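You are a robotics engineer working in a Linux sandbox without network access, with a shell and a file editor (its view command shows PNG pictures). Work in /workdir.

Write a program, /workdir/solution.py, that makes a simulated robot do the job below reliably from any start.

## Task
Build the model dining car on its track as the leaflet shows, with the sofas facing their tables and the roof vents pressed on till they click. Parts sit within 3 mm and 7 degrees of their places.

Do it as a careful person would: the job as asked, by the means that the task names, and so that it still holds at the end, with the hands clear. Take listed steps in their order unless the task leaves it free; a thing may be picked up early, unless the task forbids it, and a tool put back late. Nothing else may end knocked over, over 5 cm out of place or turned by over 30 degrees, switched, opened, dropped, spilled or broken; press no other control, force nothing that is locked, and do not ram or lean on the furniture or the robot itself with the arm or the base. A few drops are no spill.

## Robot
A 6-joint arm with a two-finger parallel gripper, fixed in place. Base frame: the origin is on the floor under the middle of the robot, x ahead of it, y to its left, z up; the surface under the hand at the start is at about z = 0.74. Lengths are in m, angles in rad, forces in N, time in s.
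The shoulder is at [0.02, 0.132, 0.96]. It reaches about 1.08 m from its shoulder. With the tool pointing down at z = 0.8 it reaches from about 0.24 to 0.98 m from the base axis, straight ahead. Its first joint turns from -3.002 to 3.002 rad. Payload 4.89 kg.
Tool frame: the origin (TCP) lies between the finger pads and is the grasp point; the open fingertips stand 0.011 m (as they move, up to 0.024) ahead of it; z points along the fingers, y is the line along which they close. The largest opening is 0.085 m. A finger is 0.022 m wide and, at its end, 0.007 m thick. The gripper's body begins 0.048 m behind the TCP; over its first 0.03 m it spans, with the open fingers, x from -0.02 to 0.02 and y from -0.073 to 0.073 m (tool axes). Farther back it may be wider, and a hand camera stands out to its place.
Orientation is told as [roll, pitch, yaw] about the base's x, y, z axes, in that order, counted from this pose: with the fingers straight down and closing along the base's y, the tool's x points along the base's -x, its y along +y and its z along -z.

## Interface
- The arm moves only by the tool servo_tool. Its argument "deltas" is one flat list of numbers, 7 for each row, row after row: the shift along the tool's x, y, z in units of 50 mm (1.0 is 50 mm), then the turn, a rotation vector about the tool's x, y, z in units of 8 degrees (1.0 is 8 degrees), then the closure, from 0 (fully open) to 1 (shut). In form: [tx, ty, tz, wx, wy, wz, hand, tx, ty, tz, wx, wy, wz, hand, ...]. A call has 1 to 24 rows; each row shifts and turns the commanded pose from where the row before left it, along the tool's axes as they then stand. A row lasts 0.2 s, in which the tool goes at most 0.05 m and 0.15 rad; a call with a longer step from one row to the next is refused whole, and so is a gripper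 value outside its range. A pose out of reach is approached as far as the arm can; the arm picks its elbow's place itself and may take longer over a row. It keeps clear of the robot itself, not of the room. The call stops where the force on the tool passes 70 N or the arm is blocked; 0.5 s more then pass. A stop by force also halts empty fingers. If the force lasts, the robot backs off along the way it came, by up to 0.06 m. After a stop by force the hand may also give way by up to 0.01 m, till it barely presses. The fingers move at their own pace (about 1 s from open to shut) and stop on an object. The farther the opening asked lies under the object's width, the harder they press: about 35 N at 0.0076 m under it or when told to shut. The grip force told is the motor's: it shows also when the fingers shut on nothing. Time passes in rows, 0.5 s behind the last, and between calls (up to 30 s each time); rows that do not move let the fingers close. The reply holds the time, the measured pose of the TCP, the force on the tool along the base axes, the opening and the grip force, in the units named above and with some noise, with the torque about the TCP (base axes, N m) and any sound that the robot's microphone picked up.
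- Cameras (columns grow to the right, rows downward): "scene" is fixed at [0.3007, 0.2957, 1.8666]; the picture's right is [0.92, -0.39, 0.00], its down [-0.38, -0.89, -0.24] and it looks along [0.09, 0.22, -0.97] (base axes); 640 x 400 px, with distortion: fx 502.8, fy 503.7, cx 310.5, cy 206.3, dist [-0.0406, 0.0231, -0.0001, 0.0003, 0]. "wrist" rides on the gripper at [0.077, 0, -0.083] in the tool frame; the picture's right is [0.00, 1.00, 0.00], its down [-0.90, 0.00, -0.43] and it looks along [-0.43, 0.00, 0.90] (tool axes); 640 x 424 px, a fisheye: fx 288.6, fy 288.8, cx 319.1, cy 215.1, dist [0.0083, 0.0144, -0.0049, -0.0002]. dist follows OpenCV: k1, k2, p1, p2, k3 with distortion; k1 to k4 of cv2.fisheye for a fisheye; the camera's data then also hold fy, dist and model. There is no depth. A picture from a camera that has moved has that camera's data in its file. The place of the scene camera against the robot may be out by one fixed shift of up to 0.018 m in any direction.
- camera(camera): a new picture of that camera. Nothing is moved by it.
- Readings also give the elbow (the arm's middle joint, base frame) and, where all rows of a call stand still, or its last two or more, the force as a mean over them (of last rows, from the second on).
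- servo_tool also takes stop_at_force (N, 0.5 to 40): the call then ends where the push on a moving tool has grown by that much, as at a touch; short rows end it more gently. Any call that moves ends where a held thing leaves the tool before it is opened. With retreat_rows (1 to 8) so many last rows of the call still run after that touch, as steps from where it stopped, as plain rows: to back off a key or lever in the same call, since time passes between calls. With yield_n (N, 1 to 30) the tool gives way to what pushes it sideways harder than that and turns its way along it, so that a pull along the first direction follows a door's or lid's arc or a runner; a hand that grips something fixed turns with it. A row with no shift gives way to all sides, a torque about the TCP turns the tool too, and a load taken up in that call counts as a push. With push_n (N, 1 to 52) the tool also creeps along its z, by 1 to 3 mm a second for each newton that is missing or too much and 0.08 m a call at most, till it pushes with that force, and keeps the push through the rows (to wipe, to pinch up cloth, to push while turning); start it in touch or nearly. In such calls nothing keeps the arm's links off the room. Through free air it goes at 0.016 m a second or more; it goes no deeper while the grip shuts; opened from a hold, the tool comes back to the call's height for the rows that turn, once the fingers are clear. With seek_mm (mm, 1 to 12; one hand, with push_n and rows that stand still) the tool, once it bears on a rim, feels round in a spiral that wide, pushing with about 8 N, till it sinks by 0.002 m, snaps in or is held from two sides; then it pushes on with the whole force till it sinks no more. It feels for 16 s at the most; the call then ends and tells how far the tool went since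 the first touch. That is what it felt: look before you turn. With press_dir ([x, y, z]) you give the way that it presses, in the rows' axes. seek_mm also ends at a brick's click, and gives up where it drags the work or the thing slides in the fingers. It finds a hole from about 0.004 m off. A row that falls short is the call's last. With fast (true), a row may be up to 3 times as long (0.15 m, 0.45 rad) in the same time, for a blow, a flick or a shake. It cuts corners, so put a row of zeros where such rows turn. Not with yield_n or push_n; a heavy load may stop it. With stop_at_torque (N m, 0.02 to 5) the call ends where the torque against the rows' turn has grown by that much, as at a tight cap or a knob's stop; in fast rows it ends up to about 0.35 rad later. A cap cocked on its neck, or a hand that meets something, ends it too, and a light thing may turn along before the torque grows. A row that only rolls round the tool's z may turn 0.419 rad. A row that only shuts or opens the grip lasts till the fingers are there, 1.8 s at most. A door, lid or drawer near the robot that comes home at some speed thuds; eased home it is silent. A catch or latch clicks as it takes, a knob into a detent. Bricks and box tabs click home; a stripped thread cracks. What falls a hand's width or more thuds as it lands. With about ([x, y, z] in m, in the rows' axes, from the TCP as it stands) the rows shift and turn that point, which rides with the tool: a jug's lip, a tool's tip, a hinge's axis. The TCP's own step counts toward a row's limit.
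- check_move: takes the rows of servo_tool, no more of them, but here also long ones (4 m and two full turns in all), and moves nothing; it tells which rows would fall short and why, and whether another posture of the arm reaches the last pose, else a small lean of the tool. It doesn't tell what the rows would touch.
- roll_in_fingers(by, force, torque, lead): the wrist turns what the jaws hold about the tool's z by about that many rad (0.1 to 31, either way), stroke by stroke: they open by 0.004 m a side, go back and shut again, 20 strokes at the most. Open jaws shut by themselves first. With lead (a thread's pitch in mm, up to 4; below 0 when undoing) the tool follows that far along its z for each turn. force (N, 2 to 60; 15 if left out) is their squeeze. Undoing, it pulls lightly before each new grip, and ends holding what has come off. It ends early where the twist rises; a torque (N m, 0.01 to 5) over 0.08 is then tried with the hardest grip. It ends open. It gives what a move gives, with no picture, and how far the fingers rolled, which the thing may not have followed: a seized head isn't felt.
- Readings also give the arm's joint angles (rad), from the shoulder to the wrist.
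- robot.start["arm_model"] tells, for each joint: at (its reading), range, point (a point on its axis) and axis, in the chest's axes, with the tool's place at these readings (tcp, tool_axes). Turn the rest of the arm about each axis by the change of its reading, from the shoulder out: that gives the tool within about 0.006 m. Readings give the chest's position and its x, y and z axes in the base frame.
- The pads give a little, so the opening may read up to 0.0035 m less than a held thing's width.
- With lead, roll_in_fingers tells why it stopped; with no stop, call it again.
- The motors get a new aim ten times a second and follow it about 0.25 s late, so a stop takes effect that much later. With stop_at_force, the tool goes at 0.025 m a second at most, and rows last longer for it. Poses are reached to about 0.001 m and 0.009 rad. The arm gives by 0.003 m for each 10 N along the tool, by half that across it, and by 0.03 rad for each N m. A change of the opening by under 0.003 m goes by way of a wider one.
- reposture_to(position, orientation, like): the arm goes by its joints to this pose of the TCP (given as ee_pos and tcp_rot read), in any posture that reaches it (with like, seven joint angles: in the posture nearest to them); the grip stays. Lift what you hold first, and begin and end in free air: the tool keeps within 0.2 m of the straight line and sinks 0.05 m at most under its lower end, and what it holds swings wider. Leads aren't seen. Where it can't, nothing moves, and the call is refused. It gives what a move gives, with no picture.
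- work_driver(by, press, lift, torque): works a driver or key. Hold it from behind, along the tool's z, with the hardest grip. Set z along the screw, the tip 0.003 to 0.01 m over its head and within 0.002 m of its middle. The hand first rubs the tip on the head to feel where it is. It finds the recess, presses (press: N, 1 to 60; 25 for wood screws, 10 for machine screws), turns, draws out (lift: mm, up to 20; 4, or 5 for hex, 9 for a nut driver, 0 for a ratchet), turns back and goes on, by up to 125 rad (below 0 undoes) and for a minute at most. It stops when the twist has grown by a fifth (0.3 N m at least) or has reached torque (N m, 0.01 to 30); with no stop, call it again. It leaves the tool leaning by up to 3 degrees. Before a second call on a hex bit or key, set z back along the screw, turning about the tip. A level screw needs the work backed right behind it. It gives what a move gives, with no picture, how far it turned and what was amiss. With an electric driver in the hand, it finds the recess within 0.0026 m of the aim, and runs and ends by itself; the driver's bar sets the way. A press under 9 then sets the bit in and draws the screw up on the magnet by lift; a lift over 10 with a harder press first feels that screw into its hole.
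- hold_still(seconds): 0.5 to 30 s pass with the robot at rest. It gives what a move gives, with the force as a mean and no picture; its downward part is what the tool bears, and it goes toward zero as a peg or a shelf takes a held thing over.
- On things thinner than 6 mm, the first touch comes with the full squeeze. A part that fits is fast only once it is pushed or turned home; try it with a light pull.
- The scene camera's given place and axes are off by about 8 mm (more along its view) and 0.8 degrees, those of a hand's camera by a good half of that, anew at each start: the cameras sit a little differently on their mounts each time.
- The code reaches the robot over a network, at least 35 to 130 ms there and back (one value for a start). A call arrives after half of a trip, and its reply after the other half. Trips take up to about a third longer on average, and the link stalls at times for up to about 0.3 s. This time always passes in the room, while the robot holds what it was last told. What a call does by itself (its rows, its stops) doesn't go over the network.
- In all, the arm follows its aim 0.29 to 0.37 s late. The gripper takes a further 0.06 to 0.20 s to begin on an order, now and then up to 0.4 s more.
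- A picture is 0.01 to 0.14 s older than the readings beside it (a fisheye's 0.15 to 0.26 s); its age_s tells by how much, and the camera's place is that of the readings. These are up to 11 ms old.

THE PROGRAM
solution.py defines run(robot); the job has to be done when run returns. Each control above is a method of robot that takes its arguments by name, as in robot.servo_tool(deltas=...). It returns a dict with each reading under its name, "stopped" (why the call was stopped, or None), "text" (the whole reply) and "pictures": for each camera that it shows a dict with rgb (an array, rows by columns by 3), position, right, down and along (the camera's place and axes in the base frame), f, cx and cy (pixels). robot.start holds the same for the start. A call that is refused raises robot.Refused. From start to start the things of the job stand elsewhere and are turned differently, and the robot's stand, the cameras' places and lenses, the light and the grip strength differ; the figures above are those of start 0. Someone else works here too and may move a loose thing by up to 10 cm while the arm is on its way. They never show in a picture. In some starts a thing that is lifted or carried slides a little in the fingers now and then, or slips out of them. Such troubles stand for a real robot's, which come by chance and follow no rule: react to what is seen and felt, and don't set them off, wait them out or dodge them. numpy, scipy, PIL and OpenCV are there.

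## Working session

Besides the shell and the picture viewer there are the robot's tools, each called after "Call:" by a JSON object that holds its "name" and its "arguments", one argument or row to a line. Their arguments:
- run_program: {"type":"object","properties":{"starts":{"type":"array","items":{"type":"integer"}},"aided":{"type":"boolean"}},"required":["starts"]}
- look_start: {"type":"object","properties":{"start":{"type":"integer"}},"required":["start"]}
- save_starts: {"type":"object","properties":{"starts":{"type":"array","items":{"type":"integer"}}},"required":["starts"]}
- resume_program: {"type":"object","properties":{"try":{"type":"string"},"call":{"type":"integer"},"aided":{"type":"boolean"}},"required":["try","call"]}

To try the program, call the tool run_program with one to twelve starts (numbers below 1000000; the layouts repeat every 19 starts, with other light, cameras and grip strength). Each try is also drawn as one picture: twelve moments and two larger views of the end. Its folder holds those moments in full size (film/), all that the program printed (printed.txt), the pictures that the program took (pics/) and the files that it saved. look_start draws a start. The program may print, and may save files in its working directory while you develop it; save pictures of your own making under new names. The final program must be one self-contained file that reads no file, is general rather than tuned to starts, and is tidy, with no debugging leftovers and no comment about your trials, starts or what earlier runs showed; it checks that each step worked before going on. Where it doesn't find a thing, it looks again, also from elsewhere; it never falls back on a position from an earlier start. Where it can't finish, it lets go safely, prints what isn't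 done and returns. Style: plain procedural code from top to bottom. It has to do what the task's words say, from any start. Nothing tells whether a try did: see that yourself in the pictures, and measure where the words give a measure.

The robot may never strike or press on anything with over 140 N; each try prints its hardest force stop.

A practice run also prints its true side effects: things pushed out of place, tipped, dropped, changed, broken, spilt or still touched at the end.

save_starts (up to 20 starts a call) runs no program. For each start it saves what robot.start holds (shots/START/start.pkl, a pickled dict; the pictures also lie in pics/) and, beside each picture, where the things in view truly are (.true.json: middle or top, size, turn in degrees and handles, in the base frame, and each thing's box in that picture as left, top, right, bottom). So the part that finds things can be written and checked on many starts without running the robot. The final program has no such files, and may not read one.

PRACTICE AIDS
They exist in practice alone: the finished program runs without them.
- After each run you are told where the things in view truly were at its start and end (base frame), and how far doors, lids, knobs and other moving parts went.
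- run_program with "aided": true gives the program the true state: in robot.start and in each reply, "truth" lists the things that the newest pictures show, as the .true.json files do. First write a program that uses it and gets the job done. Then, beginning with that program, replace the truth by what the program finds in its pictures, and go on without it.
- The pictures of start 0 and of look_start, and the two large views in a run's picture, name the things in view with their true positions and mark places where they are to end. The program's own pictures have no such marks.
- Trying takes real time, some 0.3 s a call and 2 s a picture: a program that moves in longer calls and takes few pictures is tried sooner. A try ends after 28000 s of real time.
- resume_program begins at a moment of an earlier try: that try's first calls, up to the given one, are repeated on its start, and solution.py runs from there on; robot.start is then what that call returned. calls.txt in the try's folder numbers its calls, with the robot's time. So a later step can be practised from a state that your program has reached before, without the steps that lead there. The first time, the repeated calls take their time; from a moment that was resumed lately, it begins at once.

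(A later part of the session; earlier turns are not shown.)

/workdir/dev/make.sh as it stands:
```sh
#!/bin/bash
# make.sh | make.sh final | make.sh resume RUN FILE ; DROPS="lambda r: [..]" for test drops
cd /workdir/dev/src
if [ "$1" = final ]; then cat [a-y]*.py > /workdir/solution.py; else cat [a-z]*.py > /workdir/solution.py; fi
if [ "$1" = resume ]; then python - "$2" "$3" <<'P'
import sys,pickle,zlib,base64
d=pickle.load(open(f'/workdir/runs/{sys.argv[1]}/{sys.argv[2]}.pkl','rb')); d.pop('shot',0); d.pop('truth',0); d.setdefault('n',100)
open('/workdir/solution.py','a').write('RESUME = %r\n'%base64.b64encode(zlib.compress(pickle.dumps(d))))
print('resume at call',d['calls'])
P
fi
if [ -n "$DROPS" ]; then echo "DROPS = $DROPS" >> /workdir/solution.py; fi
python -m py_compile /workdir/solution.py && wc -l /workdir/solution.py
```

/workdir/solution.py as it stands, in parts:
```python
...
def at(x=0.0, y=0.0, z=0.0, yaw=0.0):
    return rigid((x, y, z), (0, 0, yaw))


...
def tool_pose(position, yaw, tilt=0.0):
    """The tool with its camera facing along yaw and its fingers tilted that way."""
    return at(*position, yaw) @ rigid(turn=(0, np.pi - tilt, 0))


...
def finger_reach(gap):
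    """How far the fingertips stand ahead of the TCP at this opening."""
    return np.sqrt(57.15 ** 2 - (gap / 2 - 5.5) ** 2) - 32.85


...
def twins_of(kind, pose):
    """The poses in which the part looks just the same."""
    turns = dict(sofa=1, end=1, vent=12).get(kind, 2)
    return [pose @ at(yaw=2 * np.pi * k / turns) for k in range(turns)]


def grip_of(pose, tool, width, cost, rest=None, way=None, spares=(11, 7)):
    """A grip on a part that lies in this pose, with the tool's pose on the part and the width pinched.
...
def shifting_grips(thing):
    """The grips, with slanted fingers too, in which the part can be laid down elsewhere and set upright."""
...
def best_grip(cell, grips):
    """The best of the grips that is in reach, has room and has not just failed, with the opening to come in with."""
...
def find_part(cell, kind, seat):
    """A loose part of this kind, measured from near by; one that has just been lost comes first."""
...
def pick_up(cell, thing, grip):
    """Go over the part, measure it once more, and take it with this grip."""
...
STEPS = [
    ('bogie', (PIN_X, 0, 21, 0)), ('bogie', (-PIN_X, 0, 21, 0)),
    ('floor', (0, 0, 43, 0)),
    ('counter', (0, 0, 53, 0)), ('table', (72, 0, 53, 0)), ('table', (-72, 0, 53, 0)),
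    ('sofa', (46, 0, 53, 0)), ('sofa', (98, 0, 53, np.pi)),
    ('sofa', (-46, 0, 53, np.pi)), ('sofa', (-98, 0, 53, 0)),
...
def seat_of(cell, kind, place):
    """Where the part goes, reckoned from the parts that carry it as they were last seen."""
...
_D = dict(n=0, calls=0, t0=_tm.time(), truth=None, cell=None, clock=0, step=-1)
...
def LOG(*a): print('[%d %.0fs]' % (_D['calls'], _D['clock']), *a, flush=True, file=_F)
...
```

```bash
cd /workdir/dev/src; cat b_vision.py d_survey.py
```

```text
# ---------------------------------------------------------------- pictures

# Colour, then log(red / green), log(blue / green) and log(brightness), all against the table's.
PALETTE = np.array([
    (GREEN, 0.0, 0.0, 0.0), (GREEN, 0.03, 0.0, -0.7),
    (DARK, 0.23, 0.29, -0.5), (DARK, 0.2, 0.22, -1.0), (DARK, 0.1, 0.06, -1.6),
    (GREY, 0.23, 0.24, 0.05), (WHITE, 0.25, 0.19, 0.6),
    (TAN, 0.45, -0.05, 0.25), (TAN, 0.46, -0.13, -0.15),
    (BROWN, 0.48, 0.07, -0.45), (BROWN, 0.4, 0.16, -0.15), (BROWN, 0.45, -0.25, -1.1),
    (BLUE, -0.05, 0.63, -0.4), (BLUE, -0.24, 0.55, -1.0), (BLUE, 0.03, 0.5, 0.0),
    (PURPLE, 0.72, 0.78, -0.7), (PURPLE, 0.45, 0.54, 0.0), (PURPLE, 0.56, 0.57, -1.3),
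    (BRASS, 0.45, -0.5, 0.2), (BRASS, 0.42, -0.85, -0.6),
    (RED, 1.25, 0.1, -0.6), (RED, 0.85, 0.12, -0.1)])


def colour_labels(cell, image):
    logs = np.log(cv2.GaussianBlur(image, (0, 0), 0.7) + 4)
    tones = np.dstack([logs[..., 0] - logs[..., 1], logs[..., 2] - logs[..., 1], logs.mean(2)])
    greenish = (tones[..., 0] < -0.08) & (tones[..., 1] < -0.2) & (image[..., 1] > 55)
    if greenish.mean() > 0.03:
        cell['table tone'] = np.median(tones[greenish], axis=0)
    tones = (tones - cell['table tone']) * (1, 1, 0.3)
    samples = PALETTE[:, 1:] * (1, 1, 0.3)
    nearest = ((samples ** 2).sum(1) - 2 * tones @ samples.T).argmin(2)
    return PALETTE[nearest, 0].astype(np.uint8)


def given_pose(shot):
    pose = at(*np.array(shot['position']) * 1000)
    pose[:3, :3] = Rotation.from_matrix(np.array([shot['right'], shot['down'], shot['along']]).T).as_matrix()
    return pose


def prepare_picture(cell, shot):
    """A hand camera's picture with its colour labels; what the hand covers is HIDDEN."""
    image, given = shot['rgb'].astype(np.float32), given_pose(shot)
    picture = dict(image=image, given=given, tool=given @ inverse(cell['mount']), hand=hand_solids(cell['gap'])[:7],
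                   focal=np.array([shot['f'], shot['fy']]), centre=np.array([shot['cx'], shot['cy']]),
                   dist=shot['dist'], labels=colour_labels(cell, image))
    rows, columns = np.indices(image.shape[:2])
    hidden = (np.hypot(columns - shot['cx'], rows - shot['cy']) > 1.08 * shot['f']).astype(np.uint8)
    for part in picture['hand']:
        outline = np.linspace(part['ends'][:, 0], part['ends'][:, 1], 6).reshape(-1, 3)
        pixels = project(cell, picture, apply(picture['tool'], outline))
        cv2.fillConvexPoly(hidden, cv2.convexHull(pixels.astype(np.int32)), 1)
    picture['labels'][cv2.dilate(hidden, np.ones((5, 5))) > 0] = HIDDEN
    return picture


def camera_pose(cell, picture):
    return picture['given'] @ cell['camera fix']


def fisheye(picture, points):
    off_axis = np.hypot(points[:, 0], points[:, 1]) + 1e-9
    angle = np.arctan2(off_axis, points[:, 2])
    bent = angle * np.polyval([*picture['dist'][3::-1], 1], np.minimum(angle, 1.5) ** 2)
    return points[:, :2] * (bent / off_axis)[:, None] * picture['focal'] + picture['centre']


def project(cell, picture, points):
    return fisheye(picture, apply(inverse(camera_pose(cell, picture)), points))


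def plan_view(cell, picture, low, high, z, step):
    """The picture's labels on the level plane at z, between two corners."""
    x, y = np.meshgrid(np.arange(low[0], high[0], step), np.arange(low[1], high[1], step))
    pixels = project(cell, picture, np.c_[x.ravel(), y.ravel(), np.full(x.size, z)])
    return cv2.remap(picture['labels'], pixels.reshape(*x.shape, 2).astype(np.float32), None,
                     cv2.INTER_NEAREST, borderValue=HIDDEN)


# ---------------------------------------------------------------- finding things by their outlines

def match_outline(cell, picture, kind, poses, reach):
    """Slide each pose level by up to reach till its outline covers the part's colours best.

    Returns (overlap, share of table around it, pose) for each pose, the best first.
    """
    model = SHAPES[kind]
    eye = camera_pose(cell, picture)[:3, 3]
    z = apply(poses[0], model['corners'])[:, 2].min() + 10
    step = 0.5 + model['radius'] / 80
    outlines = []
    for pose in poses:
        rays = [apply(pose, part['corners']) - eye for part in model['outline']]
        outlines.append([eye[:2] + ray[:, :2] * (z - eye[2]) / np.minimum(ray[:, 2:], -30) for ray in rays])
    extent = np.vstack([points for outline in outlines for points in outline])
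    low, high = extent.min(0) - 9 * step, extent.max(0) + 9 * step
    if (high - low).max() > 700 * step:
        return []
    labels = plan_view(cell, picture, low - reach, high + reach, z, step)
    own, table, seen = (layer.astype(np.float32) for layer in
                        (np.isin(labels, model['colours']), labels == GREEN, labels != HIDDEN))
    matches = []
    for pose, outline in zip(poses, outlines):
        inside = np.zeros(((high - low) / step).astype(int)[::-1], np.float32)
        for points in outline:
            cv2.fillConvexPoly(inside, cv2.convexHull(((points - low) / step * 8).astype(np.int32)), 1, shift=3)
        ring = cv2.dilate(inside, np.ones((15, 15))) - inside
        covered, area, spill = (cv2.matchTemplate(layer, mask, cv2.TM_CCORR)
                                for layer, mask in ((own, inside), (seen, inside), (own, ring)))
        overlap = covered / (area + spill + 0.25 * (inside.sum() - area) + 1)
        row, column = np.unravel_index(overlap.argmax(), overlap.shape)
        around = np.s_[row:row + ring.shape[0], column:column + ring.shape[1]]
        on_table = (table[around] * ring).sum() / ((seen[around] * ring).sum() + 1)
        matches.append((overlap[row, column], on_table, at(column * step - reach, row * step - reach) @ pose))
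    return sorted(matches, key=lambda match: -match[0])


def colour_blobs(cell, picture, kind):
    """Where on the table the picture shows about enough of the part's main colour."""
    model = SHAPES[kind]
    eye = camera_pose(cell, picture)[:3, 3]
    span = 1.7 * (eye[2] - cell['table'])
    step = span / 300
    labels = plan_view(cell, picture, eye - span, eye + span, cell['table'] + min(model['height'] / 2, 25), step)
    mask = np.isin(labels, model['main']).astype(np.uint8)
    join = int(model['radius'] / 12 / step) * 2 + 1
    mask = cv2.morphologyEx(cv2.morphologyEx(mask, cv2.MORPH_CLOSE, np.ones((join, join))),
                            cv2.MORPH_OPEN, np.ones((join + 2, join + 2)))
    _, blobs, stats, centres = cv2.connectedComponentsWithStats(mask)
    footprint = np.prod(np.ptp(model['corners'][:, :2], axis=0)) / step ** 2
    rim = cv2.dilate(blobs.astype(np.uint16), np.ones((9, 9))) * (mask == 0)
    beside_table = (np.bincount(rim[labels == GREEN], minlength=len(stats))
                    > 0.2 * np.bincount(rim[labels != HIDDEN], minlength=len(stats)))
    sized = (stats[:, 4] > 0.25 * footprint) & (stats[:, 4] < 5 * footprint)
    return eye[:2] - span + centres[1:][(sized & beside_table)[1:]] * step


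# ---------------------------------------------------------------- measuring things by their edges

def visible_edges(solids, eye):
    """Points about 2.5 pixels apart on the edges that show from eye, their directions and weights.

    The edges of the grey steel rails are left out: their glints would mislead.
    """
    ends, normals = (np.vstack([part[key] for part in solids if part['colour'] != GREY])
                     for key in ('ends', 'normals'))
    facing = np.einsum('ekj,ej->ek', normals, eye - ends[:, 0]) > 0
    sharp = (normals[:, 0] * normals[:, 1]).sum(1) < 0.5
    ends = ends[(facing[:, 0] != facing[:, 1]) | (facing.all(1) & sharp)]
    lengths = np.linalg.norm(ends[:, 1] - ends[:, 0], axis=1)
    counts = (115 * lengths / np.linalg.norm(ends.mean(1) - eye, axis=1) + 0.7).astype(int)
    edge = np.repeat(np.arange(len(ends)), counts)
    share = (np.arange(len(edge)) - (np.cumsum(counts) - counts)[edge] + 0.5) / counts[edge]
    points = ends[edge, 0] + share[:, None] * (ends[edge, 1] - ends[edge, 0])
    along = (ends[edge, 1] - ends[edge, 0]) / lengths[edge, None]
    aside = np.cross(points - eye, along) * 0.0003
    (depth_a, colour_a, normal_a), (depth_b, colour_b, normal_b) = (
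        cast(solids, eye, points - eye + aside * s) for s in BOTH)
    depth_a, depth_b = np.minimum(depth_a, 9), np.minimum(depth_b, 9)
    plain = (colour_a == colour_b) & ((normal_a * normal_b).sum(1) > 0.6) & (abs(depth_a - depth_b) < 0.02)
    shows = (np.maximum(depth_a, depth_b) > 0.995) & ~plain
    return points[shows], along[shows], np.where(colour_a == colour_b, 0.5, 1.0)[shows]


def unobstructed(cell, picture, thing, points):
    """Which points the hand and the other things leave in view."""
    eye = camera_pose(cell, picture)[:3, 3]
    clear = np.ones(len(points), bool)
    others = [(SHAPES[other['kind']]['solids'], other['pose']) for other in cell['things'] if other is not thing]
    for solids, pose in [(picture['hand'], picture['tool']), *others]:
        origin = apply(inverse(pose), eye)
        rays = apply(inverse(pose), points) - origin
        corners = np.vstack([part['corners'] for part in solids])
        with np.errstate(divide='ignore', invalid='ignore'):
            slabs = np.sort([(corners.min(0) - origin) / rays, (corners.max(0) - origin) / rays], axis=0)
        close = clear & (slabs[0].max(1) < np.minimum(slabs[1].min(1), 1))
        if close.any():
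            clear[close] = cast(solids, origin, rays[close])[0] > 0.995
    return clear


def find_edges(cell, picture, thing, pose, reach):
    """For points on the thing's edges, the edge that the picture shows within reach pixels."""
    eye = camera_pose(cell, picture)[:3, 3]
    points, along, weights = visible_edges(SHAPES[thing['kind']]['solids'], apply(inverse(pose), eye))
    pixels = project(cell, picture, apply(pose, points))
    use = ((pixels > 5) & (pixels < np.array(picture['labels'].shape[::-1]) - 6)).all(1)
    use &= np.linalg.norm((pixels - picture['centre']) / picture['focal'], axis=1) < 1.02
    use[use] = unobstructed(cell, picture, thing, apply(pose, points[use]))
    if use.sum() < 8:
        return None
    points, pixels, weights = points[use], pixels[use], weights[use]
    tangents = project(cell, picture, apply(pose, points + 0.05 * along[use])) - pixels
    tangents /= np.linalg.norm(tangents, axis=1, keepdims=True)
    normals = tangents[:, ::-1] * (-1, 1)
    offsets = np.arange(-reach - 1.5, reach + 1.6, 0.5)
    lines = pixels[:, None] + offsets[:, None] * normals[:, None]
    profile = sum(cv2.remap(picture['image'], (lines + s * tangents[:, None]).astype(np.float32), None,
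                            cv2.INTER_CUBIC) for s in (-1, 0, 1)) / 3
    slope = np.linalg.norm(profile[:, 3:] - profile[:, :-3], axis=2)
    offsets = offsets[1:-4] + 0.75
    before, here, after = slope[:, :-2], slope[:, 1:-1], slope[:, 2:]
    merit = ((here > before) & (here >= after)) * np.sqrt(here) * np.exp(-0.5 * (offsets / reach) ** 2)
    best = np.arange(len(points)), merit.argmax(1)
    found = offsets[best[1]] + 0.25 * (before - after)[best] / np.minimum((before + after - 2 * here)[best], -1e-3)
    strength = np.clip((here[best] - 4) / 20, 0, 1) * (merit[best] > 0)
    return dict(picture=picture, points=points, normals=normals, weights=weights * strength,
                targets=pixels + np.clip(found, -2 * reach, 2 * reach)[:, None] * normals)


def edge_errors(cell, edges, pose, frame):
    """Pixel errors, and how they change as the thing moves in frame and as the camera fix does."""
    picture = edges['picture']
    camera = camera_pose(cell, picture)
    seen = apply(inverse(camera) @ pose, edges['points'])
    errors, *nudged = (((fisheye(picture, seen + nudge) - edges['targets']) * edges['normals']).sum(1)
                       for nudge in np.vstack([np.zeros(3), 0.01 * np.eye(3)]))
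    gradient = (np.array(nudged) - errors).T / 0.01
    framed = gradient @ camera[:3, :3].T @ frame[:3, :3]
    levers = apply(inverse(frame) @ pose, edges['points'])
    return errors, np.hstack([framed, np.cross(levers, framed), -gradient, -np.cross(seen, gradient)])


def adjust_pose(cell, edge_sets, pose, frame, spread, moved, scale):
    """Move the pose, and with twelve spreads the camera fix too, onto the edges found."""
    stiffness = 1 / (np.array(spread) + 1e-7) ** 2
    strength = np.concatenate([edges['weights'] for edges in edge_sets])
    for _ in range(2):
        errors, slopes = map(np.concatenate, zip(*(edge_errors(cell, edges, pose, frame) for edges in edge_sets)))
        slopes, change = slopes[:, :len(spread)], np.zeros(len(spread))
        for widen in (4, 2, 1, 1, 1):
            weighted = slopes.T * strength / (1 + ((errors + slopes @ change) / (scale * widen)) ** 2)
            change = -np.linalg.solve(weighted @ slopes + np.diag(stiffness), weighted @ errors + stiffness * moved)
        pose = frame @ rigid(change[:3], change[3:6]) @ inverse(frame) @ pose
        if len(spread) > 6:
            cell['camera fix'] = cell['camera fix'] @ rigid(change[6:9], change[9:])
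        moved = moved + change
    on_edge = np.minimum(4 * strength, 1) * (abs(errors + slopes @ change) < 0.7)
    return pose, moved, on_edge.mean()


def fit_edges(cell, pictures, thing, spread, reaches=(3, 2, 1.5), frame=None):
    """The thing's pose that fits its edges best, and the share of its edges that then show.

    spread tells how far it may shift and turn along the axes of frame; these are the
    base's axes at the thing's own origin unless given.
    """
    pose, moved, quality = thing['pose'], np.zeros(len(spread)), 0.0
    frame = at(*pose[:3, 3]) if frame is None else frame
    for reach in reaches:
        edge_sets = [edges for picture in pictures if (edges := find_edges(cell, picture, thing, pose, reach))]
        if not edge_sets:
            return thing['pose'], 0.0
        pose, moved, quality = adjust_pose(cell, edge_sets, pose, frame, spread, moved, max(0.3, reach / 5))
    return pose, quality


# ---------------------------------------------------------------- keeping track of the things

LEVEL = (3, 3, 0, 0, 0, 0.1)
NEEDED = dict(floor=1, rack=1, roof=1, bogie=2, counter=1, table=2, sofa=4, end=2, vent=2)
STATIONS = [(0, -100), (0, 170), (-380, -40), (380, -40), (-330, 230), (330, 230)]


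def things_of(cell, kind, placed=False):
    return [thing for thing in cell['things'] if thing['kind'] == kind and thing['placed'] == placed]


def apart(pose, other):
    return np.linalg.norm(pose[:2, 3] - other[:2, 3])


def stands_loose(cell, thing):
    return not thing['placed'] and thing['pose'][2, 2] > 0.9999 and abs(thing['pose'][2, 3] - cell['table']) < 0.5


def gap_between(thing, other):
    points = apply(thing['pose'], SHAPES[thing['kind']]['cloud'])
    return distance_to(SHAPES[other['kind']]['solids'], other['pose'], points)


def collide(thing, other):
    return gap_between(thing, other) < (3 if other['kind'] == 'leaflet' else -3)


def refit(cell, picture, thing):
    """The pose of a thing that should be within a millimetre or so of its known one, and the fit's quality."""
    return fit_edges(cell, [picture], thing, (0.5, 0.5, 0, 0, 0, 0.5 / SHAPES[thing['kind']]['radius']))


def silhouette(cell, picture, thing, colours=None, margin=0):
    """The pixels that the thing covers, or only its solids of these colours."""
    mask = np.zeros(picture['labels'].shape, np.uint8)
    for part in SHAPES[thing['kind']]['solids']:
        if colours is None or part['colour'] in colours:
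            for corners in part['triangles'] if len(part['triangles']) <= 44 else [part['corners']]:
                border = np.linspace(corners, np.roll(corners, 1, axis=0), 6).reshape(-1, 3)
                pixels = project(cell, picture, apply(thing['pose'], border))
                cv2.fillConvexPoly(mask, cv2.convexHull(pixels.round().astype(np.int32)), 1)
    return cv2.dilate(mask, None, iterations=margin) > 0


def colour_overlap(cell, picture, thing):
    """How well the thing's silhouette and the patch of its colours there cover each other, from 0 to 1."""
    inside = silhouette(cell, picture, thing)
    around = (cv2.dilate(inside.astype(np.uint8), None, iterations=7) > 0) & ~inside
    own = np.isin(picture['labels'], SHAPES[thing['kind']]['colours'])
    return (own & inside).sum() / ((inside & (picture['labels'] != HIDDEN)).sum() + (own & around).sum() + 1)


def labels_at(cell, picture, thing, points):
    """The colours that the picture shows at these points of the thing; HIDDEN where they are not in view."""
    pixels = project(cell, picture, points)[None].astype(np.float32)
    labels = cv2.remap(picture['labels'], pixels, None, cv2.INTER_NEAREST, borderValue=HIDDEN)[0]
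    return np.where(unobstructed(cell, picture, thing, points), labels, HIDDEN)


def colour_share(cell, picture, thing):
    """The share of the thing that is in view, and the share of that which has its colours."""
    model = SHAPES[thing['kind']]
    labels = labels_at(cell, picture, thing, apply(thing['pose'], model['cloud'][::len(model['cloud']) // 150 + 1]))
    return (labels != HIDDEN).mean(), np.isin(labels, model['colours']).sum() / max((labels != HIDDEN).sum(), 1)


def identify(cell, picture, kind, x, y):
    """The thing of this kind that stands about there, if the picture shows one."""
    radius = SHAPES[kind]['radius']
    full_turn = dict(vent=0.1, sofa=2 * np.pi, end=2 * np.pi).get(kind, np.pi)
    poses = [at(x, y, cell['table'], yaw) for yaw in np.arange(0, full_turn, np.pi / 12)]
    matches = match_outline(cell, picture, kind, poses, 0.4 * radius + 4)
    options = []
    for overlap, _, pose in matches[:3]:
        if overlap > max(0.4, 0.85 * matches[0][0]):
            poses = [pose @ at(yaw=turn) for turn in np.radians([-6, -3, 0, 3, 6])]
            for overlap, on_table, pose in match_outline(cell, picture, kind, poses, 4 + radius / 6)[:1]:
                thing = dict(kind=kind, pose=pose, placed=False)
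                thing['pose'], quality = fit_edges(cell, [picture], thing, LEVEL, (4, 2.5, 1.5))
                thing['score'] = overlap + quality
                if overlap > 0.55 and on_table > 0.45 and quality > 0.3 and thing['score'] + on_table > 2.05:
                    options.append(thing)
    return max(options, key=lambda thing: thing['score'], default=None)


def detect(cell, picture, kind):
    """The things of this kind that the picture shows standing on the table, the surest first."""
    found = [identify(cell, picture, kind, x, y) for x, y in colour_blobs(cell, picture, kind)]
    return sorted(filter(None, found), key=lambda thing: -thing['score'])


def detect_leaflet(cell, picture):
    """The leaflet, which leans behind the track and faces it, if the picture shows it."""
    leaflet = dict(kind='leaflet', pose=cell['track']['pose'] @ at(y=260), placed=True)
    for turns, reach in ((np.arange(-40, 41, 5), 150), (np.arange(-6, 7), 40), (np.arange(-2, 2.1, 0.5), 12)):
        poses = [leaflet['pose'] @ at(yaw=turn) for turn in np.radians(turns)]
        matches = match_outline(cell, picture, 'leaflet', poses, reach)
        if not matches:
            return []
        leaflet['score'], _, leaflet['pose'] = matches[0]
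    leaflet['pose'], quality = fit_edges(cell, [picture], leaflet, LEVEL, (6, 4, 2.5))
    return [leaflet] if leaflet['score'] > 0.68 and quality > 0.5 else []


def update_things(cell, picture):
    """Check the loose things that are in view, and add those that are new or were moved."""
    if not things_of(cell, 'leaflet', True):
        cell['things'] += detect_leaflet(cell, picture)
    eye = camera_pose(cell, picture)
    unexplained, doubtful = dict(picture, labels=picture['labels'].copy()), []
    for thing in cell['things']:
        in_view, coloured = colour_share(cell, picture, thing)
        if in_view > 0.5 and stands_loose(cell, thing):
            pose, quality = fit_edges(cell, [picture], thing, LEVEL, (4, 2.5, 1.5))
            if quality < 0.4 or coloured < 0.5:
                doubtful.append((thing, coloured))
                continue
            if apart(eye, pose) < eye[2, 3] - cell['table']:
                thing['pose'] = pose
        if in_view:
            unexplained['labels'][silhouette(cell, picture, thing, margin=1)] = HIDDEN
    for thing, _ in doubtful:
        forget(cell, thing)
    for kind, count in NEEDED.items():
        if len(things_of(cell, kind, True)) == count or count == 1 and things_of(cell, kind):
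            continue
        for thing in detect(cell, unexplained, kind)[:count]:
            surplus = sum(other['kind'] == kind for other in cell['things']) >= count
            if thing['score'] > 1.45 * surplus and not any(collide(thing, other) for other in cell['things']):
                cell['things'].append(thing)
    for thing, coloured in doubtful:
        replaced = any(other['kind'] == thing['kind'] and apart(other['pose'], thing['pose'])
                       < SHAPES[thing['kind']]['radius'] for other in cell['things'])
        if coloured > 0.35 and not replaced:
            cell['things'].append(thing)


def overview(cell, point, turn=0.0):
    """Look down from high over the point, or from as near to it as the arm gets."""
    distance = np.hypot(*point[:2])
    views = [tool_pose((*point[:2] * np.clip(distance, 400, limit) / distance, cell['table'] + 305),
                       heading(point) + turn) for limit in (800, 700)]
    return look_from(cell, views)


def find_track(cell):
    """Go over the middle of the table and look for the track; its y axis points away from the robot."""
    picture = prepare_picture(cell, cell['robot'].start['pictures']['wrist'])
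    for turn in (0, 0, 1.2, -1.2, 2.2, -2.2):
        low = cell['tool'][:2, 3] - 700
        green = np.argwhere(plan_view(cell, picture, low, low + 1400, cell['table'], 10) == GREEN)
        middle = low + 10 * np.median(green, axis=0)[::-1] if len(green) > 100 else cell['tool'][:2, 3]
        picture = overview(cell, middle, turn) or picture
        for track in detect(cell, picture, 'track')[:1]:
            if track['pose'][:2, 1] @ track['pose'][:2, 3] < 0:
                track['pose'] = track['pose'] @ at(yaw=np.pi)
            return dict(track, placed=True)
    raise Unfinished('the track was not found')


def search_table(cell, wanted):
    """Look the table over, and again from other sides, till so many of each kind are known."""
    for turn, shift in ((0, 0), (1.3, 60), (-1.3, -60)):
        for x, y in STATIONS:
            if things_of(cell, 'leaflet', True) and all(len(things_of(cell, kind)) >= wanted[kind] for kind in wanted):
                return
            if picture := overview(cell, apply(cell['track']['pose'], (x + shift, y + shift, 0)), turn):
                update_things(cell, picture)


def sight_track(cell, picture):
    """The track's edges in a picture of the camera that is not yet calibrated, if they can be told."""
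    for z in (0, 6, -6, 11, -11):
        poses = [cell['track']['pose'] @ at(z=z, yaw=yaw) for yaw in np.radians([-2, -1, 0, 1, 2])]
        for _, _, pose in match_outline(cell, picture, 'track', poses, 25)[:1]:
            pose, quality = fit_edges(cell, [picture], dict(cell['track'], pose=pose),
                                      (5, 5, 8, 0.02, 0.02, 0.05), (6, 4, 3, 2, 1.5))
            if quality > 0.65:
                return find_edges(cell, picture, cell['track'], pose, 1.5)
    return None


def calibrate(cell):
    """Find how the hand camera sits on its mount, and the table's height, from views of the track."""
    track, pictures, tools = cell['track'], [], []
    for x, turn, tilt in ((0, 0, 0), (0, 0, 0.3), (0, 0, -0.5), (100, 1.4, 0), (-90, 2.6, 0),
                          (-100, -1.4, 0), (90, -2.6, 0)):
        point = apply(track['pose'], (x, 0, 20))
        if picture := look_from(cell, views_of(point, 105, [neutral_yaw(point) + turn], [tilt])):
            pictures.append(picture)
            tools.append(cell['tool'])
    edge_sets = [edges for picture in pictures if (edges := sight_track(cell, picture))]
    if len(edge_sets) < 3:
        raise Mishap('the hand camera could not be calibrated on the track')
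    spread = (20, 20, 20, 0, 0, 0.1, 10, 10, 10, 0.03, 0.03, 0.03)
    for scale in (10, 2, 0.5):
        track['pose'], _, _ = adjust_pose(cell, edge_sets, track['pose'], track['pose'], spread, np.zeros(12), scale)
    track['pose'], quality = fit_edges(cell, pictures, track, spread, (3, 2, 1.5))
    if quality < 0.6:
        raise Mishap('the views of the track do not agree')
    cell['table'] = track['pose'][2, 3]
    # The camera's given places also stand a little aside of the readings, the same way everywhere.
    gaps = np.concatenate([picture['given'][:3, 3] - tool[:3, 3] for picture, tool in zip(pictures, tools)])
    terms = np.vstack([np.c_[tool[:3, :3], np.eye(3)[:, :2]] for tool in tools])
    solution = np.linalg.lstsq(terms, gaps, rcond=None)[0]
    turns = [(inverse(tool) @ picture['given'])[:3, :3] for picture, tool in zip(pictures, tools)]
    cell['mount'] = rigid(solution[:3], Rotation.from_matrix(turns).mean().as_rotvec())
    cell['reading offset'] = cell['reading offset'] + np.append(solution[3:], 0)
```

```bash
cd /workdir/dev/src; cat d_tumbled.py; cat /tmp/m2.py; cat /tmp/v2.py
```

```text
# ---------------------------------------------------------------- finding a part that has fallen

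def main_colours(kind):
    """What a part's main body may look like: a white one is grey in the shade."""
    return [WHITE, GREY] if WHITE in SHAPES[kind]['main'] else SHAPES[kind]['main']


def stray_view(cell, picture, kind):
    """The picture with its shadows weakened, and with known things of the kind's main colour HIDDEN."""
    image, labels = picture['image'], picture['labels'].copy()
    colours = [WHITE, GREY, DARK] if WHITE in SHAPES[kind]['main'] else SHAPES[kind]['main']
    for thing in cell['things']:
        if colour_share(cell, picture, thing)[0]:
            alike = None if thing['kind'] == 'leaflet' else colours
            labels[silhouette(cell, picture, thing, alike, margin=3)] = HIDDEN
    grey = image.mean(2, keepdims=True)
    return dict(picture, labels=labels, image=150 * (image - grey) / (grey + 13) + image / 2)


def stray_patches(cell, view, kind, point):
    """The patches of the kind's main colour, as their points on the level plane through the point, nearest first."""
    model = SHAPES[kind]
    span = 1.2 * (camera_pose(cell, view)[2, 3] - point[2]) + model['radius']
    step = span / 350
    mask = np.isin(plan_view(cell, view, point - span, point + span, point[2], step), main_colours(kind)).astype(np.uint8)
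    speck, join = (np.ones((2 * int(size / step) + 3,) * 2) for size in (model['radius'] / 100, model['radius'] / 2.5))
    mask = cv2.morphologyEx(mask, cv2.MORPH_OPEN, speck)
    count, patches = cv2.connectedComponents(cv2.morphologyEx(mask, cv2.MORPH_CLOSE, join[:21, :21]))
    patches = [point[:2] - span + np.argwhere(patches == i)[:, ::-1] * step for i in range(1, count)]
    sides = np.sort(np.ptp(model['corners'], axis=0))
    patches = [patch for patch in patches if len(patch) * step ** 2 > 0.25 * sides[0] * sides[2]
               and np.ptp(patch, axis=0).max() < 3.5 * sides[2]]
    return sorted(patches, key=lambda patch: np.linalg.norm(patch.mean(0) - point[:2]))


def grazing_planes(eye, patch, z):
    """Planes through the eye that touch the patch from all sides, as normals and offsets."""
    angles = np.arange(16) * np.pi / 8
    directions = np.c_[np.cos(angles), np.sin(angles)]
    normals = np.c_[directions * (eye[2] - z), ((patch - eye[:2]) @ directions.T).max(0)]
    normals /= np.linalg.norm(normals, axis=1, keepdims=True)
    return np.c_[normals, normals @ eye]


def likely_poses(cell, views, kind, spot):
    """Some quite different poses in which the part covers the stray patch at the spot, and little else."""
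    model = SHAPES[kind]
    planes = [grazing_planes(camera_pose(cell, view)[:3, 3], patch, spot[2])
              for view in views for patch in stray_patches(cell, view, kind, spot)[:1]]
    if len(planes) < 2:
        return []
    normals, offsets = np.vstack(planes)[:, :3], np.vstack(planes)[:, 3]
    body = np.vstack([part['corners'] for part in model['solids'] if part['colour'] in model['main']])
    corners = body[ConvexHull(body).vertices]
    middle, half = (body.max(0) + body.min(0)) / 2, np.ptp(body, axis=0) / 2
    outline = corners[np.unique((corners @ Rotation.random(40, random_state=0).apply((1, 0, 0)).T).argmax(0))]
    outline = np.vstack([outline * (share, 1, 1) for share in ((1, 0.6, 0.2) if half[0] > 50 else (1,))]) - middle
    costs = [sum(cv2.distanceTransform(off.astype(np.uint8), cv2.DIST_L2, 3).clip(0, 25) / 2 for off in (
        ~np.isin(view['labels'], [HIDDEN, *main_colours(kind)]), view['labels'] == GREEN)) for view in views]

    def misfit(turns, shifts):
        points = shifts[:, None] + outline @ turns.inv().as_matrix()
        total = (offsets - (points @ normals.T).max(1)).clip(0).mean(1)
        total += (cell['table'] - points[..., 2].min(1)).clip(0) / 2
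        for view, cost in zip(views, costs):
            pixels = project(cell, view, points.reshape(-1, 3)).reshape(len(points), -1, 2).astype(np.float32)
            total += cv2.remap(cost, pixels, None, cv2.INTER_LINEAR).mean(1) / len(views)
        return total

    turns, poses = Rotation.random(3000, random_state=0), []
    shifts = (offsets - (outline @ turns.inv().as_matrix() @ normals.T).max(1)) @ np.linalg.pinv(normals).T
    errors, random = misfit(turns, shifts), np.random.default_rng(0)
    for _ in range(12):
        turn, shift = turns[errors.argmin()], shifts[errors.argmin()]
        errors[(turns * turn.inv()).magnitude() < 0.7] = np.inf
        spread = np.diag([*np.full(3, model['radius'] / 8), 0.2, 0.2, 0.2]) ** 2
        for _ in range(25):
            nudges = random.multivariate_normal(np.zeros(6), spread, 150)
            best = nudges[misfit(turn * Rotation.from_rotvec(nudges[:, 3:]), shift + nudges[:, :3]).argsort()[:15]]
            turn, shift = turn * Rotation.from_rotvec(best.mean(0)[3:]), shift + best.mean(0)[:3]
            spread = 0.25 * spread + 0.75 * best.T @ best / len(best)
        poses.append(rigid(shift, turn.as_rotvec()) @ at(*-middle))
    return poses


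def turned_over(kind, pose):
    """The part about the same middle, turned by quarter turns; a long one by half turns."""
    corners = np.vstack([part['corners'] for part in SHAPES[kind]['solids'] if part['colour'] in SHAPES[kind]['main']])
    middle = (corners.min(0) + corners.max(0)) / 2
    turns = Rotation.create_group('O' if SHAPES[kind]['radius'] < 35 else 'D2').as_rotvec()
    return [pose @ rigid(middle, turn) @ at(*-middle) for turn in turns]


def laid_flat(cell, kind, pose):
    """The pose nearest to this one in which the part rests on one of its sides on the table."""
    corners, axis = SHAPES[kind]['corners'], abs(pose[2, :3]).argmax()
    turn = Rotation.align_vectors([(0, 0, np.sign(pose[2, axis]))], [pose[:3, axis]])[0]
    middle = apply(pose, corners.mean(0))
    flat = rigid(middle, turn.as_rotvec()) @ at(*-middle) @ pose
    return at(z=cell['table'] - (flat[2, 3] if flat[2, 2] > 0.9 else apply(flat, corners)[:, 2].min())) @ flat


def colour_match(cell, view, thing):
    """The share of the thing in view that shows its main colour just where its shape has that."""
    model = SHAPES[thing['kind']]
    points = model['cloud'][len(model['corners']):]
    points = points[::len(points) // 300 + 1]
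    eye = apply(inverse(thing['pose']), camera_pose(cell, view)[:3, 3])
    labels = labels_at(cell, view, thing, apply(thing['pose'], points))
    expected = cast(model['solids'], eye, points - eye)[1]
    agree = np.isin(expected, model['main']) == np.isin(labels, main_colours(thing['kind']))
    return agree[labels != HIDDEN].sum() / ((labels != HIDDEN).sum() + 1)


def judged(cell, views, kind, pose, spread, bonus=1.0):
    """The part as it fits the views near this pose, with a score that is low if they don't bear it out."""
    thing = dict(kind=kind, pose=pose, placed=False)
    for reaches in ((6, 4), (3, 2, 1.5)):
        thing['pose'], quality = fit_edges(cell, views, thing, spread, reaches)
    overlap, match = (np.mean([measure(cell, view, thing) for view in views])
                      for measure in (colour_overlap, colour_match))
    sunk = cell['table'] - apply(thing['pose'], SHAPES[kind]['corners'])[:, 2].min()
    on_its_head = kind == 'wall' and thing['pose'][2, 2] < -0.9
    floats = sunk < -3.2 and all(gap_between(thing, other) > 3.2 for other in cell['things'])
    weight = bonus - 0.12 * on_its_head - 0.15 * floats if quality > 0.45 and overlap > 0.33 and sunk < 4 else 0.5
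    return dict(thing, pose=at(z=max(sunk, 0)) @ thing['pose'], score=weight * (quality + (overlap + match) / 2))


def best_fit(cell, views, kind, last_pose, poses):
    """The part in the pose, near one of these, that the views bear out best.

    It counts as a little likelier that it lies as it last did, or flat on the table.
    """
    turn = 3 / SHAPES[kind]['radius']
    free, level = (3, 3, 3, 0.1, 0.1, turn), (3, 3, 0, 0, 0, turn)
    options = [judged(cell, views, kind, last_pose, free, 1.05), *(judged(cell, views, kind, pose, free) for pose in poses)]
    for option in sorted(options, key=lambda thing: -thing['score'])[:1 if turn > 0.05 else 3]:
        options += [judged(cell, views, kind, pose, free) for pose in turned_over(kind, option['pose'])]
    for option in sorted(options, key=lambda thing: -thing['score'])[:8]:
        options.append(judged(cell, views, kind, laid_flat(cell, kind, option['pose']), level, 1.1))
    return max(options, key=lambda thing: thing['score'])


def nearest_of(cell, kind, pose, within=20):
    near = [thing for thing in things_of(cell, kind) if apart(thing['pose'], pose) < within]
    return min(near, key=lambda thing: apart(thing['pose'], pose), default=None)


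def locate(cell, kind, last_pose):
    """Look from three sides for a part that may lie any way up near this pose, and add it to the things."""
    point = np.append(last_pose[:2, 3], cell['table'] + 20)
    picture = overview(cell, point)
    patches = stray_patches(cell, stray_view(cell, picture, kind), kind, point)[:3] if picture else []
    finds = [(dict(score=0), [])]
    for spot in [*(np.append(patch.mean(0), point[2]) for patch in patches), point]:
        yaws = neutral_yaw(spot) + 0.4 * np.sin(2 * cell['tries']) + np.array([0, 0.4, -0.4])
        pictures = [look_from(cell, views_of(spot, 125 + 0.7 * SHAPES[kind]['radius'], yaws + turn, (0.15, 0.5, -0.5)))
                    for turn in (-2.1, 0, 2.1)]
        if pictures := list(filter(None, pictures)):
            views = [stray_view(cell, picture, kind) for picture in pictures]
            finds.append((best_fit(cell, views, kind, last_pose, likely_poses(cell, views, kind, spot)), pictures))
            if finds[-1][0]['score'] > 1.3:
                break
    thing, pictures = max(finds, key=lambda find: find[0]['score'])
    if thing['score'] < 1:
        return None
    if kind == 'vent':
        thing['pose'] = thing['pose'] @ at(yaw=heading(thing['pose'][2]))
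    cell['things'].append(thing)
    for picture in pictures:
        update_things(cell, picture)
    return nearest_of(cell, kind, thing['pose'])


exec(open('/workdir/dev/t_grip.py').read().split("if __name__")[0].split("\nfor ")[0])
rng=np.random.default_rng(0)
for run in sorted(glob.glob('/workdir/runs/025*/s14.pkl')):
  for k in range(2):
    cell=pickle.load(open(run,'rb'))['cell']; cell['failed grips']=[]; cell['tries']=0
    w=things_of(cell,'roof')[0]; w['pose']=w['pose']@at(yaw=rng.normal()*.1*k)@rigid((0,0,14.75),(np.pi,0,0)); t0=time.time(); out=[]
    for _ in range(3):
        g=choose_grip(cell,w,seat_of(cell,'roof',STEPS[14][1]))
        if not g: out.append('no grip'); break
        cell['held']=w; cell['tool']=cell['aim']=g['pose']@g['way'][-1]; cell['robot']=Mock(cell); w.update({'in hand':inverse(g['tool']),'grip':g,'gap':g['width'],'pose':g['pose']}); cell['gap']=g['width']; cell['closure']=1.
        try: set_down(cell)
        except Mishap as e: out.append(str(e)); break
        w['pose']=cell['lost']; cell['things'].append(w); out.append((g.get('turning'),xya(inverse(cell['track']['pose'])@w['pose']).round()))
        if g.get('turning'): break
    print(run[14:25],out,'%.0fs'%(time.time()-t0))
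    break
exec(open('/workdir/dev/off.py').read())
def raw(run,n):
    c,p,_=loadp(run,n); im=(255*(p['image']/255.)**.65).astype(np.uint8); cv2.putText(im,f'{run[4:]} p{n}',(10,20),0,.6,(255,255,0),2); return im
if __name__=='__main__':
    grid('/tmp/a.png',[raw(sys.argv[1]+'_start'+a.split(':')[0],int(a.split(':')[1])) for a in sys.argv[2:]],3)
```

```bash
cd /workdir/dev; cat > x_flip.py <<'E'
_inst0 = install
def _up_grips(pose0):
    tool = tool_pose((95, 0, 11.3), 0, -1.05) @ at(z=-finger_reach(58))
    return [dict(grip_of(pose, tool, 58, -20, np.eye(4)), turning=True) for pose in twins_of('roof', pose0)]
def _snap(cell, name):
    cv2.imwrite(name + '.png', cell['robot'].camera(camera='scene')['pictures']['scene']['rgb'][..., ::-1])
def _flip(cell):
    cell['failed grips'] = []; cell['tries'] = 0
    roof = find_part(cell, 'roof', seat_of(cell, 'roof', STEPS[14][1]))
    grip = best_grip(cell, _up_grips(roof['pose']))
    if not grip:
        pick_up(cell, roof, best_grip(cell, shifting_grips(roof)))
        real = table_places
        globals()['table_places'] = lambda c: (p for p in real(c) if best_grip(c, _up_grips(p)))
        try: set_down(cell)
        finally: globals()['table_places'] = real
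        roof = find_part(cell, 'roof', seat_of(cell, 'roof', STEPS[14][1]))
        grip = best_grip(cell, _up_grips(roof['pose']))
    pick_up(cell, roof, grip)
    set_down(cell)
_sd0 = set_down
def set_down(cell):
    if not cell['held']['grip'].get('turning'): return _sd0(cell)
    real = follow
    def split(cell, poses, **k):
        if k.get('stop_at_force') != 15: return real(cell, poses, **k)
        for i in range(0, len(poses), 12):
            _D['f'] = _D.get('f', 0) + 1; _snap(cell, 'flip%02d' % _D['f'])
            if not real(cell, poses[i:i + 12], **k): LOG('ARC STOPPED'); return False
        _D['f'] += 1; _snap(cell, 'flip%02d' % _D['f'])
        return True
    globals()['follow'] = split; _D['all'] = True
    try: _sd0(cell)
    finally: globals()['follow'] = real; _D['all'] = False
    _D['f'] += 1; _snap(cell, 'flip%02d' % _D['f'])
def install(cell, kind, place):
    if kind == 'roof':
        LOG('===== step 14 FLIP')
        try: _flip(cell)
        except Mishap as e: LOG('FLIP MISHAP', e)
    return _inst0(cell, kind, place)
E
./make.sh && cat x_flip.py >> ../solution.py
```

```text
1807 /workdir/solution.py
```

Call:
{"name": "run_program", "arguments": {
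  "starts": [49,50,51,52],
  "aided": true
}}

```text
start 49: the program ran to its end; ended at 1130 s after 515 calls; force stops 0; side effects: none; picture: runs/029_start49/film.png
truly, at the start (base frame, m): bogie middle [-0.013, 0.617, 0.755], turned 167.0 degrees; bogie middle [0.429, 0.19, 0.755], turned -57.0 degrees; carriage floor middle [0.252, 0.407, 0.781], turned -48.0 degrees; model sofa middle [0.106, 0.671, 0.754], turned 94.0 degrees; model sofa middle [0.186, 0.628, 0.754], turned 116.0 degrees; model sofa middle [0.706, 0.232, 0.754], turned -93.0 degrees; model sofa middle [0.621, 0.079, 0.754], turned 73.0 degrees; model table middle [0.385, 0.792, 0.75], turned 159.0 degrees; model table middle [0.115, 0.578, 0.75], turned 49.0 degrees; model counter middle [0.145, 0.405, 0.759], turned -101.0 degrees; carriage end middle [0.631, 0.259, 0.765], turned 62.0 degrees; carriage end middle [0.522, 0.14, 0.765], turned -31.0 degrees; window wall middle [0.198, 0.734, 0.771], turned -48.0 degrees; window wall middle [0.235, 0.767, 0.771], turned -48.0 degrees; carriage roof middle [0.517, 0.463, 0.748], turned -51.0 degrees; roof vent middle [0.472, 0.089, 0.747], turned -162.0 degrees
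truly, at the end (base frame, m): carriage floor middle [0.365, 0.436, 0.824], turned -45.0 degrees; carriage end middle [0.463, 0.337, 0.818], turned -46.0 degrees; carriage end middle [0.266, 0.535, 0.818], turned 135.0 degrees; window wall middle [0.348, 0.419, 0.818], turned 135.0 degrees; carriage roof middle [0.364, 0.435, 0.85], turned 135.0 degrees; roof vent middle [0.462, 0.339, 0.866], turned -22.0 degrees; roof vent middle [0.267, 0.533, 0.866], turned -31.0 degrees; track plinth middle [0.364, 0.435, 0.756], turned -45.0 degrees; slotted rack middle [0.217, 0.75, 0.75], turned -48.0 degrees; leaflet middle [0.631, 0.617, 0.873], turned -41.0 degrees
The dining car is built.

start 50: the program ran to its end; ended at 1330 s after 597 calls; force stops 0; side effects: none; picture: runs/029_start50/film.png
truly, at the start (base frame, m): bogie middle [0.179, 0.637, 0.755], turned -41.0 degrees; bogie middle [0.488, 0.336, 0.755], turned -126.0 degrees; carriage floor middle [0.354, 0.51, 0.781], turned -50.0 degrees; model sofa middle [0.288, 0.759, 0.754], turned 34.0 degrees; model sofa middle [0.19, 0.731, 0.754], turned -173.0 degrees; model sofa middle [0.333, 0.433, 0.754], turned 50.0 degrees; model sofa middle [0.701, 0.396, 0.754], turned 126.0 degrees; model table middle [0.184, 0.831, 0.75], turned -9.0 degrees; model table middle [0.499, 0.882, 0.75], turned 33.0 degrees; model counter middle [0.228, 0.504, 0.759], turned 76.0 degrees; carriage end middle [0.62, 0.396, 0.765], turned -26.0 degrees; carriage end middle [0.738, 0.226, 0.765], turned -165.0 degrees; window wall middle [0.286, 0.849, 0.771], turned -45.0 degrees; window wall middle [0.322, 0.884, 0.771], turned -45.0 degrees; carriage roof middle [0.601, 0.595, 0.748], turned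 139.0 degrees; roof vent middle [0.601, 0.266, 0.747], turned 31.0 degrees
truly, at the end (base frame, m): carriage floor middle [0.436, 0.576, 0.824], turned -45.0 degrees; carriage end middle [0.536, 0.478, 0.818], turned -46.0 degrees; carriage end middle [0.337, 0.673, 0.818], turned 135.0 degrees; window wall middle [0.42, 0.559, 0.818], turned 136.0 degrees; carriage roof middle [0.437, 0.575, 0.85], turned -45.0 degrees; roof vent middle [0.338, 0.672, 0.866], turned -14.0 degrees; roof vent middle [0.534, 0.479, 0.866], turned 122.0 degrees; track plinth middle [0.435, 0.576, 0.756], turned -45.0 degrees; slotted rack middle [0.304, 0.867, 0.75], turned -45.0 degrees; leaflet middle [0.735, 0.737, 0.873], turned -48.0 degrees
The bogie: it could not be taken.
The roof: it slipped out of the fingers.
The dining car is built.

start 51: the program ran to its end; ended at 1148 s after 477 calls; force stops 0; side effects: none; picture: runs/029_start51/film.png
truly, at the start (base frame, m): bogie middle [0.263, 0.636, 0.755], turned 112.0 degrees; bogie middle [0.785, 0.241, 0.755], turned 92.0 degrees; carriage floor middle [0.412, 0.435, 0.781], turned -45.0 degrees; model sofa middle [0.311, 0.43, 0.754], turned 11.0 degrees; model sofa middle [0.136, 0.728, 0.754], turned 80.0 degrees; model sofa middle [0.575, 0.213, 0.754], turned 112.0 degrees; model sofa middle [0.4, 0.35, 0.754], turned 35.0 degrees; model table middle [0.304, 0.709, 0.75], turned 108.0 degrees; model table middle [0.208, 0.548, 0.75], turned -154.0 degrees; model counter middle [0.168, 0.62, 0.759], turned 156.0 degrees; carriage end middle [0.826, 0.381, 0.765], turned -82.0 degrees; carriage end middle [0.702, 0.359, 0.765], turned -19.0 degrees; window wall middle [0.322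, 0.799, 0.771], turned -47.0 degrees; window wall middle [0.359, 0.833, 0.771], turned -47.0 degrees; carriage roof middle [0.593, 0.577, 0.748], turned -42.0 degrees; roof vent middle [0.685, 0.232, 0.747], turned 31.0 degrees
truly, at the end (base frame, m): carriage floor middle [0.505, 0.505, 0.824], turned 135.0 degrees; carriage end middle [0.406, 0.603, 0.818], turned 134.0 degrees; carriage end middle [0.604, 0.406, 0.818], turned -45.0 degrees; window wall middle [0.488, 0.487, 0.818], turned 135.0 degrees; carriage roof middle [0.505, 0.505, 0.85], turned 135.0 degrees; roof vent middle [0.408, 0.602, 0.866], turned -20.0 degrees; roof vent middle [0.603, 0.408, 0.866], turned 166.0 degrees; track plinth middle [0.506, 0.506, 0.756], turned -45.0 degrees; leaflet middle [0.634, 0.769, 0.873], turned -46.0 degrees; slotted rack middle [0.341, 0.816, 0.75], turned -47.0 degrees
The end: it slipped out of the fingers.
The dining car is built.

start 52: the program ran to its end; ended at 1150 s after 501 calls; force stops 0; side effects: none; picture: runs/029_start52/film.png
truly, at the start (base frame, m): bogie middle [0.165, 0.542, 0.755], turned -5.0 degrees; bogie middle [0.64, 0.163, 0.755], turned -31.0 degrees; carriage floor middle [0.368, 0.359, 0.781], turned -46.0 degrees; model sofa middle [0.244, 0.578, 0.754], turned -70.0 degrees; model sofa middle [0.065, 0.59, 0.754], turned -92.0 degrees; model sofa middle [0.794, 0.228, 0.754], turned -125.0 degrees; model sofa middle [0.372, 0.222, 0.754], turned 50.0 degrees; model table middle [0.171, 0.702, 0.75], turned -34.0 degrees; model table middle [0.386, 0.625, 0.75], turned 176.0 degrees; model counter middle [0.45, 0.765, 0.759], turned 85.0 degrees; carriage end middle [0.613, 0.297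, 0.765], turned 153.0 degrees; carriage end middle [0.585, 0.048, 0.765], turned -5.0 degrees; window wall middle [0.24, 0.743, 0.771], turned -45.0 degrees; window wall middle [0.275, 0.778, 0.771], turned -45.0 degrees; carriage roof middle [0.555, 0.484, 0.748], turned -45.0 degrees; roof vent middle [0.557, 0.171, 0.747], turned -171.0 degrees
truly, at the end (base frame, m): carriage floor middle [0.434, 0.434, 0.824], turned 135.0 degrees; carriage end middle [0.533, 0.336, 0.818], turned -45.0 degrees; carriage end middle [0.335, 0.533, 0.818], turned 134.0 degrees; window wall middle [0.417, 0.419, 0.818], turned 135.0 degrees; carriage roof middle [0.435, 0.435, 0.85], turned 135.0 degrees; roof vent middle [0.532, 0.337, 0.866], turned -35.0 degrees; roof vent middle [0.337, 0.531, 0.866], turned -165.0 degrees; track plinth middle [0.435, 0.435, 0.756], turned -45.0 degrees; slotted rack middle [0.257, 0.76, 0.75], turned -45.0 degrees; leaflet middle [0.685, 0.625, 0.873], turned -30.0 degrees
The dining car is built.
```

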